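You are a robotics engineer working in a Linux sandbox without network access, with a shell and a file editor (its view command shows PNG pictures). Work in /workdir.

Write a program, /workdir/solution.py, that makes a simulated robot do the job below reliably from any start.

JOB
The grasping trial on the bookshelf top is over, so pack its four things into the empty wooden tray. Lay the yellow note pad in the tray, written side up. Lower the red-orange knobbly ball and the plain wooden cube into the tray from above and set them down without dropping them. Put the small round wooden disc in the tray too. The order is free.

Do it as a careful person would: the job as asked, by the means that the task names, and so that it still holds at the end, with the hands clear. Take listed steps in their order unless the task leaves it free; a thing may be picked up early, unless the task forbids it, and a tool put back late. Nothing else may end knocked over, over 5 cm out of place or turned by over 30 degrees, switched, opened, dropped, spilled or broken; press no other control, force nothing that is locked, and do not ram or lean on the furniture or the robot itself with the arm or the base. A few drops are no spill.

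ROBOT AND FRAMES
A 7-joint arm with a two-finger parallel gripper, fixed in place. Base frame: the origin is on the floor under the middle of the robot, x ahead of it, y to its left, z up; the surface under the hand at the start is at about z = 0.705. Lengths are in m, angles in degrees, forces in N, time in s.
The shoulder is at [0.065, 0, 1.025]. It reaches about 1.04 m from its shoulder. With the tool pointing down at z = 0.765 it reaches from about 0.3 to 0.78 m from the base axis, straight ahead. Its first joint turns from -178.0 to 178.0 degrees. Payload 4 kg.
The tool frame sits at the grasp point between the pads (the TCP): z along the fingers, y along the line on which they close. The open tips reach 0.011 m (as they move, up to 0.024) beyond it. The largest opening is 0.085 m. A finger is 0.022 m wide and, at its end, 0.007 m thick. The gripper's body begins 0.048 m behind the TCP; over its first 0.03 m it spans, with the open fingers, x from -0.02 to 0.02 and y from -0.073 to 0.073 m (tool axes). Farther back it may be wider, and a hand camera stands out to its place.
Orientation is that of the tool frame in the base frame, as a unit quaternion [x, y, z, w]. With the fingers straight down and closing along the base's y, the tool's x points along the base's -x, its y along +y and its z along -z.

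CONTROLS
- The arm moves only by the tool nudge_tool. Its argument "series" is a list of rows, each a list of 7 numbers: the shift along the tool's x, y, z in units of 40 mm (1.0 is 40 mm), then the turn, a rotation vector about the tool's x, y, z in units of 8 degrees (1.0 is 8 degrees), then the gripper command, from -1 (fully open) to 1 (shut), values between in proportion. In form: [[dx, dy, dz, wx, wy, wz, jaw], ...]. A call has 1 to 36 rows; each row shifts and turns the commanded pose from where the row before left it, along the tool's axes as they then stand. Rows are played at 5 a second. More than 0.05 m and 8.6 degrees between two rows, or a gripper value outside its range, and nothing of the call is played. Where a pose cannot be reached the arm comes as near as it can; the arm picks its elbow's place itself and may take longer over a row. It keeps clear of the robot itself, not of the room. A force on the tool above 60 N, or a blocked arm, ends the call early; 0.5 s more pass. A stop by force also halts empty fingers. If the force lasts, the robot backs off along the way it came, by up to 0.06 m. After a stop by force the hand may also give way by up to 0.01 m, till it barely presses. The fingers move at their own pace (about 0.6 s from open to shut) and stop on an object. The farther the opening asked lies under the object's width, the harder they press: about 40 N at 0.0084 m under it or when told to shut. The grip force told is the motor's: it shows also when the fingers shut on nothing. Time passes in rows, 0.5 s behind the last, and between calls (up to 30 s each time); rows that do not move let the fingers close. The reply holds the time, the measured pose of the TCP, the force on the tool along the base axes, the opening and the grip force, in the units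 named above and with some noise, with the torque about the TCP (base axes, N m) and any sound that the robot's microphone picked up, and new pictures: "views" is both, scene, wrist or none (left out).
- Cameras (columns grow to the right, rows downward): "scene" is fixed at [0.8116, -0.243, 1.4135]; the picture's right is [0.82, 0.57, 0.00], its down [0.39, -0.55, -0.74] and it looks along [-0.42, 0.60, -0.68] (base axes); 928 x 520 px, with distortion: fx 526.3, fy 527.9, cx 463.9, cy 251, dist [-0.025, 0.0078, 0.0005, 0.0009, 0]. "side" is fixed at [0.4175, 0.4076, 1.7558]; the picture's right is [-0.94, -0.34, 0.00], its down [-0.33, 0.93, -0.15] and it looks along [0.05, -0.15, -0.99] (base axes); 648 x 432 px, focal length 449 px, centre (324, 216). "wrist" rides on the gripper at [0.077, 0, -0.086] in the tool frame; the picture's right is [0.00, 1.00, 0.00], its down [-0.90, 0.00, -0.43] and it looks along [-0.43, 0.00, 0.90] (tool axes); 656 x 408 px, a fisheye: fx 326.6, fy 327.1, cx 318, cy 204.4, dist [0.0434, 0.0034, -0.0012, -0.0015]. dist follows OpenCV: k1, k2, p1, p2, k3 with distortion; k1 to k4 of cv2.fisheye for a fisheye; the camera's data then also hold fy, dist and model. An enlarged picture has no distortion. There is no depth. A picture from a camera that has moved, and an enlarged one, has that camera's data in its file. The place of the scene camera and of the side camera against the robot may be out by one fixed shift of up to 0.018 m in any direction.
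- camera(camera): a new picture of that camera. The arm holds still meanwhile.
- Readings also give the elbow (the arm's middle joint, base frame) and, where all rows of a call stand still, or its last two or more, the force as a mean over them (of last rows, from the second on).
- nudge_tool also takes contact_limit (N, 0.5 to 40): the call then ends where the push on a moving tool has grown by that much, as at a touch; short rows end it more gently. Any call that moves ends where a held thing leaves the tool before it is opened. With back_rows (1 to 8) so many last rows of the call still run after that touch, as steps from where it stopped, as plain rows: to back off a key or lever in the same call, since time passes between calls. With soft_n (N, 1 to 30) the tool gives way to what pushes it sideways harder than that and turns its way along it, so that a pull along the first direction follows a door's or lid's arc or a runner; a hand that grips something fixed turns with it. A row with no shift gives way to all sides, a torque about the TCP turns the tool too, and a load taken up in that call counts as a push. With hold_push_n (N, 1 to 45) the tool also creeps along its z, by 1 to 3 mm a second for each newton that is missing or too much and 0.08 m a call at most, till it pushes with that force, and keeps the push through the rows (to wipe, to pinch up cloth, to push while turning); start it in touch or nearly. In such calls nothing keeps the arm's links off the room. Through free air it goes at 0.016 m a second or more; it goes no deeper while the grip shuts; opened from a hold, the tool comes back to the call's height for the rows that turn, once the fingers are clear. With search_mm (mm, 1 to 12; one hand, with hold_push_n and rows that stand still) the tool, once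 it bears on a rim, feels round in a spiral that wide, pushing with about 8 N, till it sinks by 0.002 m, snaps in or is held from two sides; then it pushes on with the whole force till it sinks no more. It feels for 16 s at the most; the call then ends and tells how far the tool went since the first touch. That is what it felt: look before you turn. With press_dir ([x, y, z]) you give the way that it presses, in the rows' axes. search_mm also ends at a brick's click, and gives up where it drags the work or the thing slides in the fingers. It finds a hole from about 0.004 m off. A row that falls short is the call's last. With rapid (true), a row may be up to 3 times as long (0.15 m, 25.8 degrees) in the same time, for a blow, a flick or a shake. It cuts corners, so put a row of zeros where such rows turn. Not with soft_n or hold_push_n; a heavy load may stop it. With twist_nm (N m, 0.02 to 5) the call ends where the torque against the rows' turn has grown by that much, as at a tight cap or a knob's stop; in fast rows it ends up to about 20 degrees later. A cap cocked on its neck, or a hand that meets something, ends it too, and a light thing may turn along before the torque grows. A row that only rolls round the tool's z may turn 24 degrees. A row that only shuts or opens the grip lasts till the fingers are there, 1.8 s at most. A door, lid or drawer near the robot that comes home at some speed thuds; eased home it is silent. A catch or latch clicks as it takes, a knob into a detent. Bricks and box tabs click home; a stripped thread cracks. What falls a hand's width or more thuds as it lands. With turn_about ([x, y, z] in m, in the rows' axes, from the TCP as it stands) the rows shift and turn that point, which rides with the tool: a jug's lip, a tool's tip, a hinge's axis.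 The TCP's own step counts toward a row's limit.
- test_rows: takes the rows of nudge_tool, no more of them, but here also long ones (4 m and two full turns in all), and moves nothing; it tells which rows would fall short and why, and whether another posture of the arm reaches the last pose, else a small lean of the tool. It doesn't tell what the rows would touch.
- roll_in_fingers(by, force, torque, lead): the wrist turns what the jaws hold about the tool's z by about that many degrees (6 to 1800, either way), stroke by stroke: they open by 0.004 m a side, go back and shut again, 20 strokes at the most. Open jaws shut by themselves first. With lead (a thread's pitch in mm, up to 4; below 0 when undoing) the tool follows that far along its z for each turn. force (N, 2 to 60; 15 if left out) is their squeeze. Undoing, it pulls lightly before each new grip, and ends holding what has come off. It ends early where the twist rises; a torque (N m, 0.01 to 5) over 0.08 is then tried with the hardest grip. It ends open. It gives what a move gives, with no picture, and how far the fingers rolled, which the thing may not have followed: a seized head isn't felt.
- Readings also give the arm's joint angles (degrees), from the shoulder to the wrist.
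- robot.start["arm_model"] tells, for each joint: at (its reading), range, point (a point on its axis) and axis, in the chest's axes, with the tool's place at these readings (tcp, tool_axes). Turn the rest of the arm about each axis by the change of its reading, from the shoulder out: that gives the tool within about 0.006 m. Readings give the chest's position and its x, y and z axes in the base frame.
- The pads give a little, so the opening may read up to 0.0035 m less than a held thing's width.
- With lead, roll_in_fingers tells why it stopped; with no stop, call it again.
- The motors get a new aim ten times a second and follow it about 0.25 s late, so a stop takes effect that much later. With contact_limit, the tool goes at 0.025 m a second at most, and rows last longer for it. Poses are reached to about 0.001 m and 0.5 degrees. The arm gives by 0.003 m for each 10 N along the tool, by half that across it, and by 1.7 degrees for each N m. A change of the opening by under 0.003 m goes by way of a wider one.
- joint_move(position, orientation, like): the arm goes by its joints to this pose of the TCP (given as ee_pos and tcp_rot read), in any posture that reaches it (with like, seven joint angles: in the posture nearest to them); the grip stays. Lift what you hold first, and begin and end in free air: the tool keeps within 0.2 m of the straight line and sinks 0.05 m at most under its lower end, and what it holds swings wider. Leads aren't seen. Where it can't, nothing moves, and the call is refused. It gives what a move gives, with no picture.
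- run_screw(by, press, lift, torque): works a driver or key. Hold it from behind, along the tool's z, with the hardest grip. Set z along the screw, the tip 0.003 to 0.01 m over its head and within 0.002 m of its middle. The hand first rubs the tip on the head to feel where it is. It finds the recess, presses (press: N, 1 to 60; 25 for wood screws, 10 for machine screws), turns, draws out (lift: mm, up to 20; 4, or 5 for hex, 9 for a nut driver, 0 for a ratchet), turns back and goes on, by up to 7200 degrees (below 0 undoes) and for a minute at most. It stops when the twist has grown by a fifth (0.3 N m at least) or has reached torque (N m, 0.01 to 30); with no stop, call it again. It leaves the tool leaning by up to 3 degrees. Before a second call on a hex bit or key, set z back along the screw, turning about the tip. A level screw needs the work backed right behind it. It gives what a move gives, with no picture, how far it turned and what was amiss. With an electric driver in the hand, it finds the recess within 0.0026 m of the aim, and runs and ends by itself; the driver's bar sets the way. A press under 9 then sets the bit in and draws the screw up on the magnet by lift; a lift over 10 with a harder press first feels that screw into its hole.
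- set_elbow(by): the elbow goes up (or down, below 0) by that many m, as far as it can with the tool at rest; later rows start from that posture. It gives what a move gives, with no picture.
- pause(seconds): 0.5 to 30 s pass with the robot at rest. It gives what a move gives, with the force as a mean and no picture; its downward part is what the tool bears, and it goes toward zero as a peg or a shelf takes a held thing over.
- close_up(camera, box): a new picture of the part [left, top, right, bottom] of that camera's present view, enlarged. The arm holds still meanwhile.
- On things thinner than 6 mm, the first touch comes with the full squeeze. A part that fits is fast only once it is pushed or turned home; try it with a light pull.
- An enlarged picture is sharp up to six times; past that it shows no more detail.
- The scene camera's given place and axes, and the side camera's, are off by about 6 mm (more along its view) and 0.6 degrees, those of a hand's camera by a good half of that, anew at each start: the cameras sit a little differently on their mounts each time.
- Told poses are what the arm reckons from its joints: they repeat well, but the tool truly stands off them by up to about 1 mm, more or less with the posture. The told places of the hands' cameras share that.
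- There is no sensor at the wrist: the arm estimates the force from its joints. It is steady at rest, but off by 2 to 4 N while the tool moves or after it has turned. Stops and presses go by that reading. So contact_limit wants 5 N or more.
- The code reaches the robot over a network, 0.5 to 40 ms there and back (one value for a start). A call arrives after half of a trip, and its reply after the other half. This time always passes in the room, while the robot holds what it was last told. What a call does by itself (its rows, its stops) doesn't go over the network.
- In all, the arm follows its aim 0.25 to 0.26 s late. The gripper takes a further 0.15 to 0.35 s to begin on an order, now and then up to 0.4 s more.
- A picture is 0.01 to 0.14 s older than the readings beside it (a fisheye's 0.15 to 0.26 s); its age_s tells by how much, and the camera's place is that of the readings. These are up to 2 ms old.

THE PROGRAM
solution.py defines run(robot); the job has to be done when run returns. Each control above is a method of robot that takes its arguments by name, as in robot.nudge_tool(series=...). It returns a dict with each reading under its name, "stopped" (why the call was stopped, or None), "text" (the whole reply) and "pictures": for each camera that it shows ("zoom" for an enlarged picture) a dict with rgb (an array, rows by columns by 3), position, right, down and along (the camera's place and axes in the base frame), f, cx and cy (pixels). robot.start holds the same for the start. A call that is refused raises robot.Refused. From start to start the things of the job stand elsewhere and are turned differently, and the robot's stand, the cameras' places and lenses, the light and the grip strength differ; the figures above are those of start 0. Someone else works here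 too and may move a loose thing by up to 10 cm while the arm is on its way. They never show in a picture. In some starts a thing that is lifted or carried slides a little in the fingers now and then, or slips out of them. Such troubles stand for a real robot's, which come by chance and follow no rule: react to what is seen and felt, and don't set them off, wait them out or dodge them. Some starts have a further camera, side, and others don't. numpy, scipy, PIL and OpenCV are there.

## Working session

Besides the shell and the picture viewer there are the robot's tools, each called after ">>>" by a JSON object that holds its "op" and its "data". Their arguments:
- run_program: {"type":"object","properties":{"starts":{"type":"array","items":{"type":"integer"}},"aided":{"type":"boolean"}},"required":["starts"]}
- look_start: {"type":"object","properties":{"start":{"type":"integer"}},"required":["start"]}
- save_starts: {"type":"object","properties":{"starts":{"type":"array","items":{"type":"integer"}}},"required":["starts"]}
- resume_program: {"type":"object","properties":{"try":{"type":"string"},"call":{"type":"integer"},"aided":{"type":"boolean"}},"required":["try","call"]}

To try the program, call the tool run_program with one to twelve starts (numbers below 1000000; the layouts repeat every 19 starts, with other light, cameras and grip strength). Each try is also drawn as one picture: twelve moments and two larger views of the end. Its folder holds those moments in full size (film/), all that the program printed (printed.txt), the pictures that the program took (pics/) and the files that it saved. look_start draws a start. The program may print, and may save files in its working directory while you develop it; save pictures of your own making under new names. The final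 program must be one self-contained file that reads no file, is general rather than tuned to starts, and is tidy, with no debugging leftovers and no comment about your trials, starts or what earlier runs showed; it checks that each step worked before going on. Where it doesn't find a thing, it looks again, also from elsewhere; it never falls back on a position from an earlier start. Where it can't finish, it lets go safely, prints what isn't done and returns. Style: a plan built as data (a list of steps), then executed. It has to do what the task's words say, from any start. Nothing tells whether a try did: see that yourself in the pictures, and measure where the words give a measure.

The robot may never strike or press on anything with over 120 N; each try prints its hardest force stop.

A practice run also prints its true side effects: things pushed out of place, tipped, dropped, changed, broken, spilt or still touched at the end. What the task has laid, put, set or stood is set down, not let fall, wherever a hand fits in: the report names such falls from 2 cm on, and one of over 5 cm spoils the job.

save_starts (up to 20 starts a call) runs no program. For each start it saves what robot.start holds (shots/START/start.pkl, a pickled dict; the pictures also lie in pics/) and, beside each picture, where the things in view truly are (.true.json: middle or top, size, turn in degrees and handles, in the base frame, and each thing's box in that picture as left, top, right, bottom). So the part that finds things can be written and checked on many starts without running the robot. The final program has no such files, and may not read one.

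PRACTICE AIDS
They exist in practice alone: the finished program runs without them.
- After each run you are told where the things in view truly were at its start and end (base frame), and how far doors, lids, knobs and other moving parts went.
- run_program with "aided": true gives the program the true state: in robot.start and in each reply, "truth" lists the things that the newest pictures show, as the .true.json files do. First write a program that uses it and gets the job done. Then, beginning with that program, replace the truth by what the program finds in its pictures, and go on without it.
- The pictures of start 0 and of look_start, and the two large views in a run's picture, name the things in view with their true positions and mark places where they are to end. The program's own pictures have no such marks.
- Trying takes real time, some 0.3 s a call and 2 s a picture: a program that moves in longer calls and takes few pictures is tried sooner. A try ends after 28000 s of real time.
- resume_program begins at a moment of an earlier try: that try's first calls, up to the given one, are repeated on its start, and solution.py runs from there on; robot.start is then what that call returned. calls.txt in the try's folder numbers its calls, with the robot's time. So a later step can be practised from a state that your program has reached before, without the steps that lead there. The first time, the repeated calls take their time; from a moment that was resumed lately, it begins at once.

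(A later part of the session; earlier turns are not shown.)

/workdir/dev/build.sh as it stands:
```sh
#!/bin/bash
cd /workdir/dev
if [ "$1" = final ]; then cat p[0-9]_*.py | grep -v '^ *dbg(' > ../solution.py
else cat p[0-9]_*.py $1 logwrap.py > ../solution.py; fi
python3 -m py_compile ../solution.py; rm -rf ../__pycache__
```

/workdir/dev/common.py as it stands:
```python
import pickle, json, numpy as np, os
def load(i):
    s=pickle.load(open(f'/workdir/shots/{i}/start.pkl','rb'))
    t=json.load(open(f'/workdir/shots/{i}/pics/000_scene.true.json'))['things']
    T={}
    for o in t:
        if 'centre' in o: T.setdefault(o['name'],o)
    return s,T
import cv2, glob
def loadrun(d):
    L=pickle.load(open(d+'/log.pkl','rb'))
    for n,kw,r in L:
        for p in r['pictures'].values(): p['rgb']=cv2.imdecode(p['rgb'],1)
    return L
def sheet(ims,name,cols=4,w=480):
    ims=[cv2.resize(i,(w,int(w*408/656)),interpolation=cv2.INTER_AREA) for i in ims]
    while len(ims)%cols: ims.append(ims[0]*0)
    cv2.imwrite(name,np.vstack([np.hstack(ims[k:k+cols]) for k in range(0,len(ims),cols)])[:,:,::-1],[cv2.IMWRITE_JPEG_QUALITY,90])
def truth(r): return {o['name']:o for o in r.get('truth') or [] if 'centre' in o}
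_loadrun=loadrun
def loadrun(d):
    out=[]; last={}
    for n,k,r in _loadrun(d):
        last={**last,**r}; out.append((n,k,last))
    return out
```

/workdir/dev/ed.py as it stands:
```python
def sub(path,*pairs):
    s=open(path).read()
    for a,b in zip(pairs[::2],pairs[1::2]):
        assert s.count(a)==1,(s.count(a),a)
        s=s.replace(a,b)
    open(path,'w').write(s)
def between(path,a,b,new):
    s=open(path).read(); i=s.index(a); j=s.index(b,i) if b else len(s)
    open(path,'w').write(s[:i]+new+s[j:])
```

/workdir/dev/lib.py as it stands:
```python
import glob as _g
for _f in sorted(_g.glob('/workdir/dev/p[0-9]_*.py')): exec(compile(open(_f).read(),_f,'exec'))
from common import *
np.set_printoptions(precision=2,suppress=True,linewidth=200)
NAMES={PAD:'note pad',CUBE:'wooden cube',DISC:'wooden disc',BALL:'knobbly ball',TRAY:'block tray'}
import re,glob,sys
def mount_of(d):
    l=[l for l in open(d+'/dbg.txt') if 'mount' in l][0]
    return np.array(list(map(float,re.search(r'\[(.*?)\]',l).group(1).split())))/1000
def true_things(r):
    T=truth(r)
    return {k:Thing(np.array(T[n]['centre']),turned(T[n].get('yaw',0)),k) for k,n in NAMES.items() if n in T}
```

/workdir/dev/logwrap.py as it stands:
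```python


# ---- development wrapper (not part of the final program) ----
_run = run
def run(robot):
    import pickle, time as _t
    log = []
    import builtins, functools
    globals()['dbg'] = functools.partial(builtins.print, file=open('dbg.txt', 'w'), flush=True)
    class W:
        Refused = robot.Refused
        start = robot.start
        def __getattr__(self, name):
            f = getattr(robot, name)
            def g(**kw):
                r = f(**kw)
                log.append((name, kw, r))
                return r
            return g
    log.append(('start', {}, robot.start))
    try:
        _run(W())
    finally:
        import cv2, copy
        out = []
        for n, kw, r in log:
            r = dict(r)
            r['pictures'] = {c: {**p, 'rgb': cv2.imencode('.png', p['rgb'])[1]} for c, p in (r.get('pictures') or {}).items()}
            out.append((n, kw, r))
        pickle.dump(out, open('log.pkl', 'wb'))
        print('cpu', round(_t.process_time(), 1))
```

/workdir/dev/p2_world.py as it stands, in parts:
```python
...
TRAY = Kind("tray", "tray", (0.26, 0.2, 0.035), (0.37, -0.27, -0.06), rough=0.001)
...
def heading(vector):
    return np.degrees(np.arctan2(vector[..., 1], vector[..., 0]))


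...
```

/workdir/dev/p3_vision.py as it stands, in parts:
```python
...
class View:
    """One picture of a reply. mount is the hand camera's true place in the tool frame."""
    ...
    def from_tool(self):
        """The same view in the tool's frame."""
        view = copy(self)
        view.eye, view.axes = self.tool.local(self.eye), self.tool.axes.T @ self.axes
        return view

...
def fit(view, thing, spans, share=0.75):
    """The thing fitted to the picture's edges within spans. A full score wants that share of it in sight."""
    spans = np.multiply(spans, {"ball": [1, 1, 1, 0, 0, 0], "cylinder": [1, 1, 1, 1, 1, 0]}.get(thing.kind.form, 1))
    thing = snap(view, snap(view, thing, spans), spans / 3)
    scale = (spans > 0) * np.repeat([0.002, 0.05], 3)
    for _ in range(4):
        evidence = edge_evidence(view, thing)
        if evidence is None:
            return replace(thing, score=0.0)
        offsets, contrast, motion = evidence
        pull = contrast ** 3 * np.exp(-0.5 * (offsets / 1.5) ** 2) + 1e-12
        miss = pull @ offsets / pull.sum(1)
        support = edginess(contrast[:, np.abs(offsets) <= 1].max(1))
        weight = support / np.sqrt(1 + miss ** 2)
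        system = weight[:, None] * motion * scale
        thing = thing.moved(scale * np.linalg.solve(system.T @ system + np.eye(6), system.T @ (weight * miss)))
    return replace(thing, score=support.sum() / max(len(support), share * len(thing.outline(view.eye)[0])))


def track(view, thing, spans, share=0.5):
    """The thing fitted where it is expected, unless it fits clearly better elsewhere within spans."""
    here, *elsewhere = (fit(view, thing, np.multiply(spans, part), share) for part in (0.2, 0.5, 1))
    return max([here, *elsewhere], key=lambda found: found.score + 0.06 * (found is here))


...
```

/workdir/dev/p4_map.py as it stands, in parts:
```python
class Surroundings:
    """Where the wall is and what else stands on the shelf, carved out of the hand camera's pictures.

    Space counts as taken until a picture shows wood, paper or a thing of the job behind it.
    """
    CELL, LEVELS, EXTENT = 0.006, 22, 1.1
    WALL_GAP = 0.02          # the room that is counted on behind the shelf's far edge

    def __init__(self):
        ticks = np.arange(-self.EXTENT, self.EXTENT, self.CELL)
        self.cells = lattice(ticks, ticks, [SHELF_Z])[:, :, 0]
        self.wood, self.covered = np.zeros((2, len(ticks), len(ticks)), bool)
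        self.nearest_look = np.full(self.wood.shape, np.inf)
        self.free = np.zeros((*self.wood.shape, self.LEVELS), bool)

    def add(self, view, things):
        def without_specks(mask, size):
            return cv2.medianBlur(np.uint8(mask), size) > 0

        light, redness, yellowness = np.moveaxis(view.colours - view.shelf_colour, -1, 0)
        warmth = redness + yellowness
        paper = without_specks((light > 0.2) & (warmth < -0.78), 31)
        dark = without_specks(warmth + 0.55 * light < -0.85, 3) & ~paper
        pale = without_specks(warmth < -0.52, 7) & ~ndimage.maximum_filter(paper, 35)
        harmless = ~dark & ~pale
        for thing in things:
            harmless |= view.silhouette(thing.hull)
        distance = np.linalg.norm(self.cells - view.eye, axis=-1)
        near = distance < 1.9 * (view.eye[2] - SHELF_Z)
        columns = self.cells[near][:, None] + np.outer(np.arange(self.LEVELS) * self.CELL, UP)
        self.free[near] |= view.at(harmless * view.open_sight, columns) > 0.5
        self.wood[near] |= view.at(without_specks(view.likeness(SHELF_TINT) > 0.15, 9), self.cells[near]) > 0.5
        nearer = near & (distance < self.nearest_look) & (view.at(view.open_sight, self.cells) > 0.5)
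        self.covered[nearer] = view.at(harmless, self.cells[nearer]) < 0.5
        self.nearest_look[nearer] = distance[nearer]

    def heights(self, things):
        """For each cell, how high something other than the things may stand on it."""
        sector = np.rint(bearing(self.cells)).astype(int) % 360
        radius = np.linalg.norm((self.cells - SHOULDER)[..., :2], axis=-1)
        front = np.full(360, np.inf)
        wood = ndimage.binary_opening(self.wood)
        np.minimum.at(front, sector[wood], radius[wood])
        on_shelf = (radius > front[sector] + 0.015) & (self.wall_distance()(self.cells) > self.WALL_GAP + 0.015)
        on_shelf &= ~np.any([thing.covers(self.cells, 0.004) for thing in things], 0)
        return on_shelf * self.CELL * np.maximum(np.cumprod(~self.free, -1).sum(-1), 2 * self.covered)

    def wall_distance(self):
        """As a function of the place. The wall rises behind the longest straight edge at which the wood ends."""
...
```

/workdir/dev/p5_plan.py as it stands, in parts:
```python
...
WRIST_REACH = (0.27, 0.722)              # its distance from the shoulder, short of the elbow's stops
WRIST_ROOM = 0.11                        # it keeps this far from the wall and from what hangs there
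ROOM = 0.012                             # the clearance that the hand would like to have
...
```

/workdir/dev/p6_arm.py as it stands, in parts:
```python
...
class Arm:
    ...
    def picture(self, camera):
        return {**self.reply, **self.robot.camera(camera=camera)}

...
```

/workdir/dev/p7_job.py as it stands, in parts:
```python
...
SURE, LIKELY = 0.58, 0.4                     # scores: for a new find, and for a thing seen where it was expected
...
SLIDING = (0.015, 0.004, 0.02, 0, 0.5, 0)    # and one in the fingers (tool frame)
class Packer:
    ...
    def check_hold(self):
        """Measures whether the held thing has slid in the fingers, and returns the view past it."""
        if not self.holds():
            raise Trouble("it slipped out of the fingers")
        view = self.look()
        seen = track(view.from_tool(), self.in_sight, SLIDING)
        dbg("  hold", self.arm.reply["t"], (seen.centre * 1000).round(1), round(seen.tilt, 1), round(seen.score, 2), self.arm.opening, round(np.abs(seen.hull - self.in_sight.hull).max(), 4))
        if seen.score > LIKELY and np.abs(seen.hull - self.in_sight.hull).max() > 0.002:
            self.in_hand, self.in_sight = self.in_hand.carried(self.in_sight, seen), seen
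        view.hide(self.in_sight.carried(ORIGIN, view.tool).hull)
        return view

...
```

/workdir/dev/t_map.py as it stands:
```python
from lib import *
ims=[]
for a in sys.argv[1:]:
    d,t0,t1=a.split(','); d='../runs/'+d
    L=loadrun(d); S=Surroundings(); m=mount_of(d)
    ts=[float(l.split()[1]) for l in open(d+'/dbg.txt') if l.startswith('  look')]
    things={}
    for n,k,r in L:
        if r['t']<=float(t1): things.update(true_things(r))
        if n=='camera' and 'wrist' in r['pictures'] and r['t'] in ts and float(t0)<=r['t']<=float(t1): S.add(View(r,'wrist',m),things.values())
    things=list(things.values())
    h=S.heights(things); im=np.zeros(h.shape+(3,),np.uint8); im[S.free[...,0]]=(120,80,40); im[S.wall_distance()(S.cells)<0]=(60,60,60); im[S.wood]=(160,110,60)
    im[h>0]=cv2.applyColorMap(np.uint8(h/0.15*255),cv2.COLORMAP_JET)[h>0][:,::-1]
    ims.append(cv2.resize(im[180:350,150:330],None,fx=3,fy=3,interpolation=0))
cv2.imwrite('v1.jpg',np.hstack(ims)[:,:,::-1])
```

View /workdir/dev/v1.jpg

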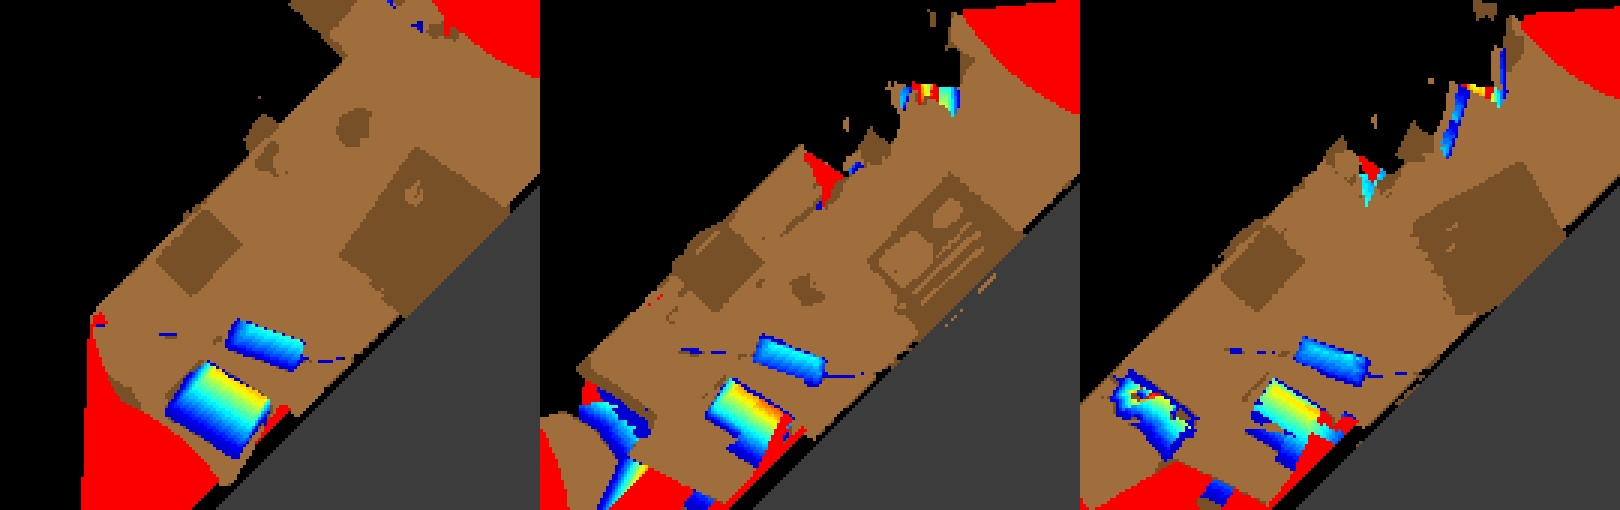

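```bash
cd /workdir/dev; cat > t_w.py <<'E'
from lib import *
def state(d,t0,t1):
    d='../runs/'+d; L=loadrun(d); S=Surroundings(); m=mount_of(d); V=[]
    ts=[float(l.split()[1]) for l in open(d+'/dbg.txt') if l.startswith('  look')]
    things={}; T={}
    for n,k,r in L:
        T.update(truth(r))
        if r['t']<=float(t1): things.update(true_things(r))
        if n=='camera' and 'wrist' in r['pictures'] and r['t'] in ts and float(t0)<=r['t']<=float(t1): V.append(View(r,'wrist',m)); S.add(V[-1],things.values())
    return S,things,V,T
if __name__=='__main__':
  S,things,V,T=state('010_start104',124.6,139.4); w=S.wall_distance()
  print(w(things[TRAY].hull).min().round(3),[(n,w(np.array(T[n]['centre'])).round(3),T[n].get('size')) for n in('power adapter plug','board marker','joystick','joystick controller')])
  S,things,V,T=state('010_start110',38,68); ims=[]
  for view in V[1:]:
        def without_specks(mask, size): return cv2.medianBlur(np.uint8(mask), size) > 0
        light, redness, yellowness = np.moveaxis(view.colours - view.shelf_colour, -1, 0)
        warmth=redness+yellowness
        paper = without_specks((light > 0.2) & (warmth < -0.78), 31)
        dark = without_specks(warmth + 0.55 * light < -0.85, 3) & ~paper
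        pale = without_specks(warmth < -0.52, 7) & ~ndimage.maximum_filter(paper, 35)
        im=view.picture['rgb'].copy(); m=dark|pale; im[m&~ndimage.binary_erosion(m)]=(0,255,0); ims.append(im)
  sheet(ims,'v1.jpg',cols=2,w=656)
E
python3 t_w.py
```

```text
Traceback (most recent call last):
  File "/workdir/dev/t_w.py", line 13, in <module>
    print(w(things[TRAY].hull).min().round(3),[(n,w(np.array(T[n]['centre'])).round(3),T[n].get('size')) for n in('power adapter plug','board marker','joystick','joystick controller')])
                                                             ~^^^
KeyError: 'board marker'
```

View /workdir/dev/v1.jpg

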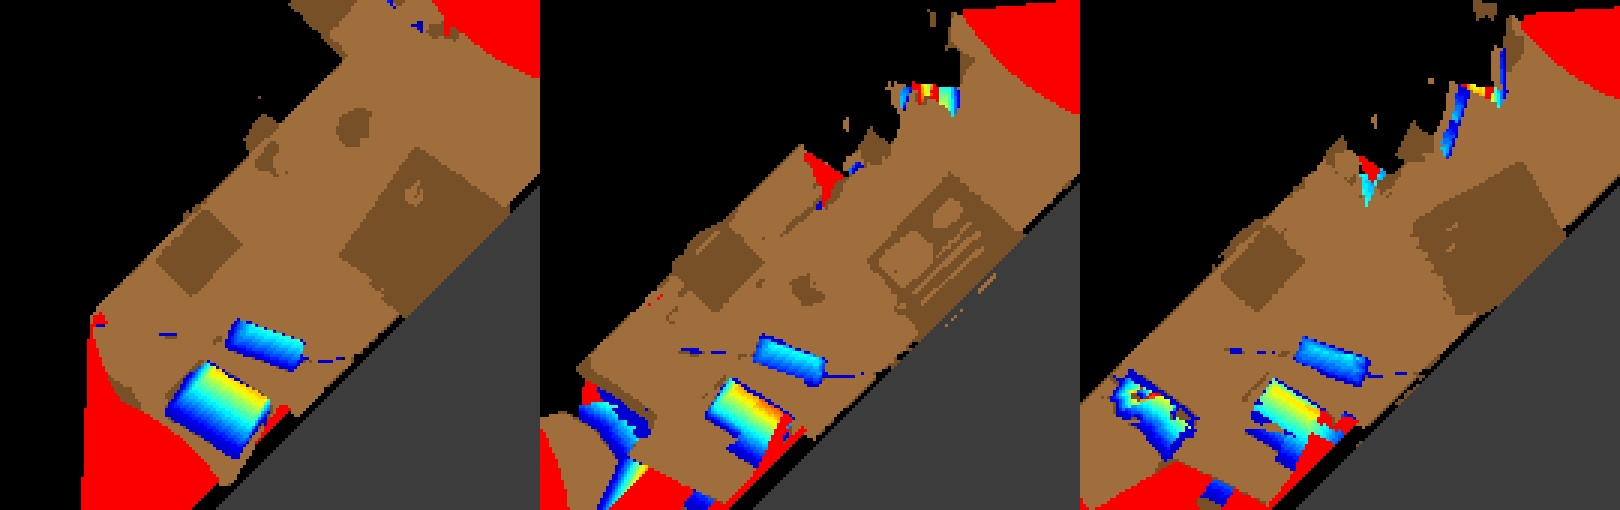

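```bash
cd /workdir/dev; sed -i "s/'joystick controller')\])/'joystick controller') if n in T])/" t_w.py; python3 t_w.py
```

```text
-0.003 [('power adapter plug', np.float64(-0.077), [0.036, 0.04, 0.043]), ('joystick', np.float64(0.372), None), ('joystick controller', np.float64(0.333), [0.066, 0.168, 0.057])]
```

View /workdir/dev/v1.jpg

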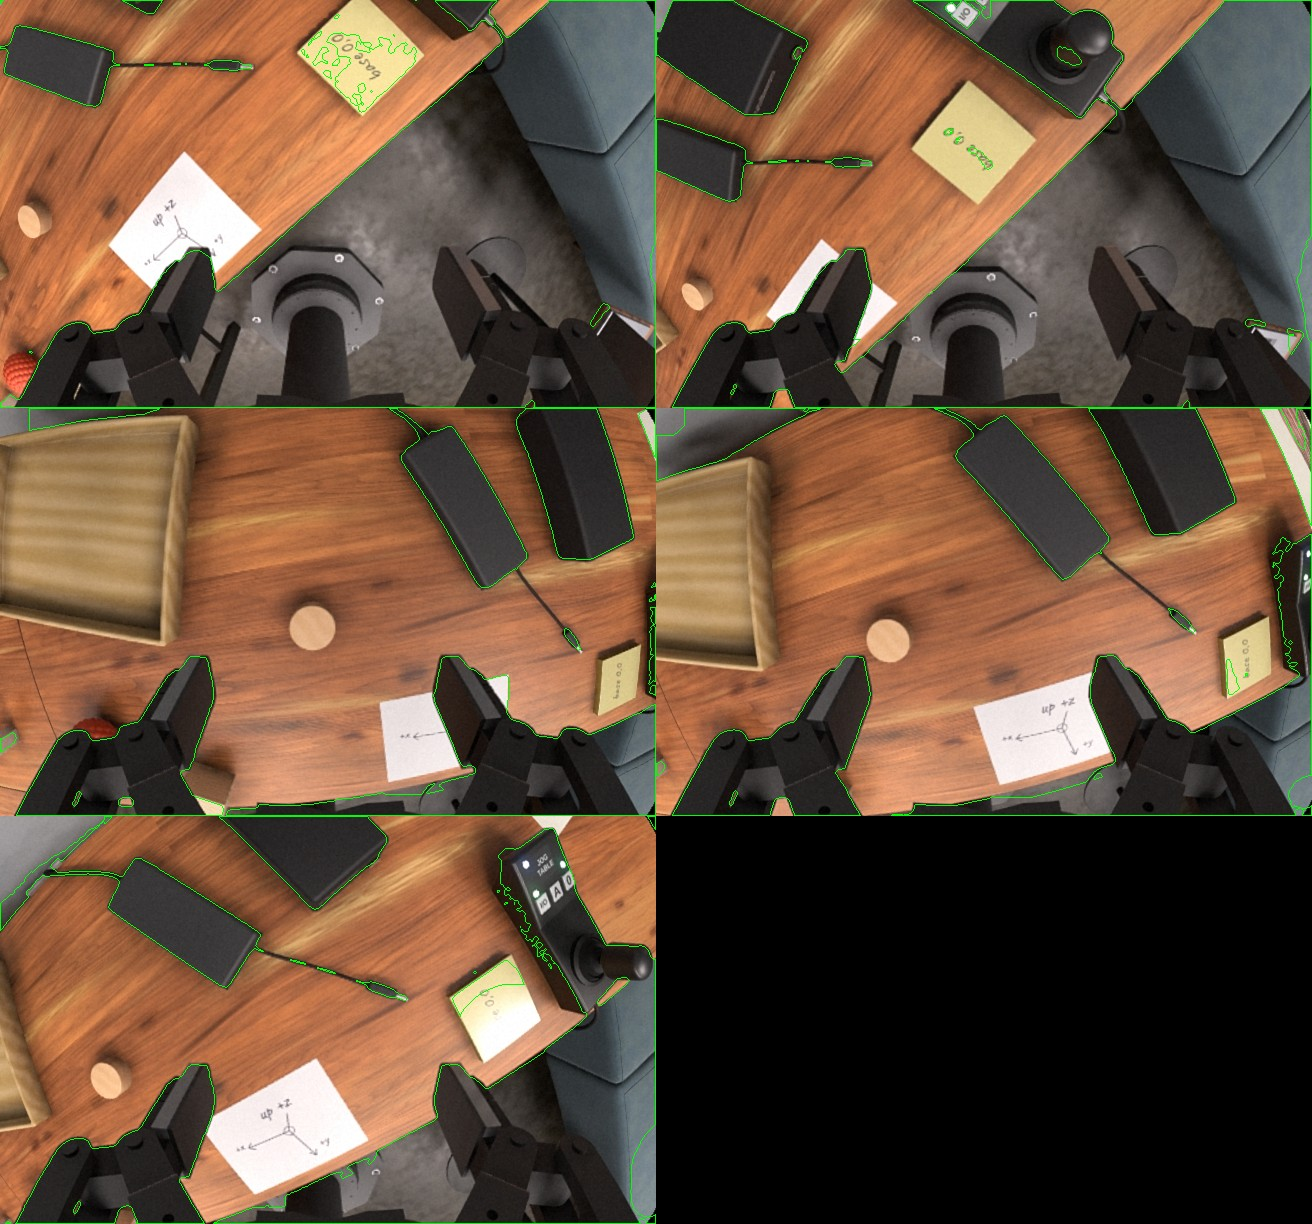

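```bash
cd /workdir/dev; python3 - <<'E'
from ed import *
sub('p4_map.py',"dark = without_specks(warmth + 0.55 * light < -0.85, 3) & ~paper","dark = without_specks(warmth + 0.55 * light < -0.85, 3) & ~paper | without_specks(light < -0.9, 13)",
"harmless = ~dark & ~pale","harmless = ndimage.grey_opening(~dark & ~pale, 15)","WALL_GAP = 0.02 ","WALL_GAP = 0.07 ")
sub('p5_plan.py',"WRIST_ROOM = 0.11","WRIST_ROOM = 0.16")
sub('p3_vision.py',"scale = (spans > 0) * np.repeat([0.002, 0.05], 3)","scale = np.minimum(spans, np.repeat([0.002, 0.05], 3))")
between('p7_job.py','        seen = track(view.from_tool(), self.in_sight','            self.in_hand, self.in_sight = self.in_hand.carried','''        unmoved = fit(view.from_tool(), self.in_sight, np.divide(SLIDING, 30), share=0.5)
        seen = track(view.from_tool(), self.in_sight, SLIDING)
        dbg("  hold", self.arm.reply["t"], (seen.centre * 1000).round(1), round(seen.tilt, 1), round(unmoved.score, 2), round(seen.score, 2), self.arm.opening, round(np.abs(seen.hull - self.in_sight.hull).max(), 4))
        if seen.score > max(SURE, unmoved.score + 0.15):
''')
E
./build.sh
cat > t_w2.py <<'E'
from t_w import *
for d in sorted(glob.glob('../runs/010_*')):
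    ts=[float(l.split()[-1]) for l in open(d+'/dbg.txt') if l.startswith(('locate','grasp'))]; o=[]
    for a,b in zip(ts[::2],ts[1::2]):
        S,things,V,T=state(d[8:],a+.1,b); w=S.wall_distance(); n=np.array([w(np.zeros(3))-w(e) for e in np.eye(3)])
        if 'power adapter plug' in T: o.append((round(float(w(np.array(T['power adapter plug']['centre']))),3),round(heading(n))))
    print(d[8:],o)
E
python3 t_w2.py; python3 t_map.py 010_start101,94.1,102.6 010_start104,124.6,139.4 010_start110,38,68
```

```text
010_start100 [(-0.021, 45), (-0.021, 46), (-0.021, 46), (-0.019, 46)]
010_start101 [(-0.023, 45), (-0.023, 45), (-0.023, 45), (-0.021, 45)]
010_start102 [(-0.018, 46), (-0.018, 46), (-0.018, 46), (-0.018, 46)]
010_start103 [(-0.023, 45), (-0.021, 45), (-0.023, 45), (-0.023, 45)]
010_start104 [(-0.023, 45), (-0.023, 45), (-0.023, 45), (-0.027, 45), (-0.023, 45)]
010_start105 [(-0.023, 44), (-0.023, 44), (-0.023, 44), (-0.023, 44)]
010_start106 [(-0.023, 46), (-0.021, 46), (-0.023, 45), (-0.023, 45)]
010_start107 [(-0.023, 45), (-0.027, 47), (-0.025, 47), (-0.028, 48)]
010_start108 [(-0.026, 49), (-0.027, 48), (-0.025, 48), (-0.023, 48)]
010_start109 [(-0.021, 46), (-0.026, 47), (-0.028, 47), (-0.028, 47)]
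010_start110 [(-0.021, 45), (-0.021, 45), (-0.023, 45), (-0.023, 45), (-0.021, 45)]
010_start111 [(-0.023, 47), (-0.018, 46), (-0.018, 46), (-0.018, 46)]
```

View /workdir/dev/v1.jpg

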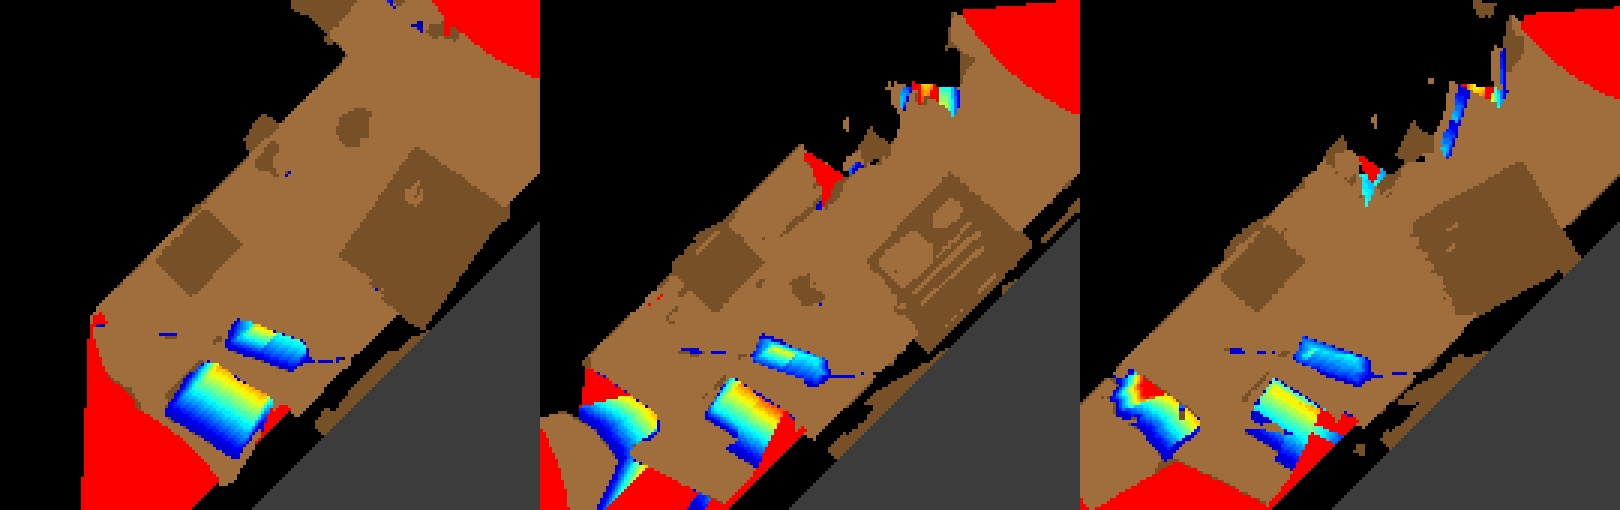

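```bash
cd /workdir/dev; python3 - <<'E'
from ed import *
sub('p4_map.py',"        return on_shelf * self.CELL * np.maximum(np.cumprod(~self.free, -1).sum(-1), 2 * self.covered)\n",
"""        levels = on_shelf * np.maximum(np.cumprod(~self.free, -1).sum(-1), 2 * self.covered)
        return self.CELL * np.minimum(levels, ndimage.rank_filter(levels, -3, size=3))      # without lone cells
""")
E
./build.sh
```

```text
(no output)
```

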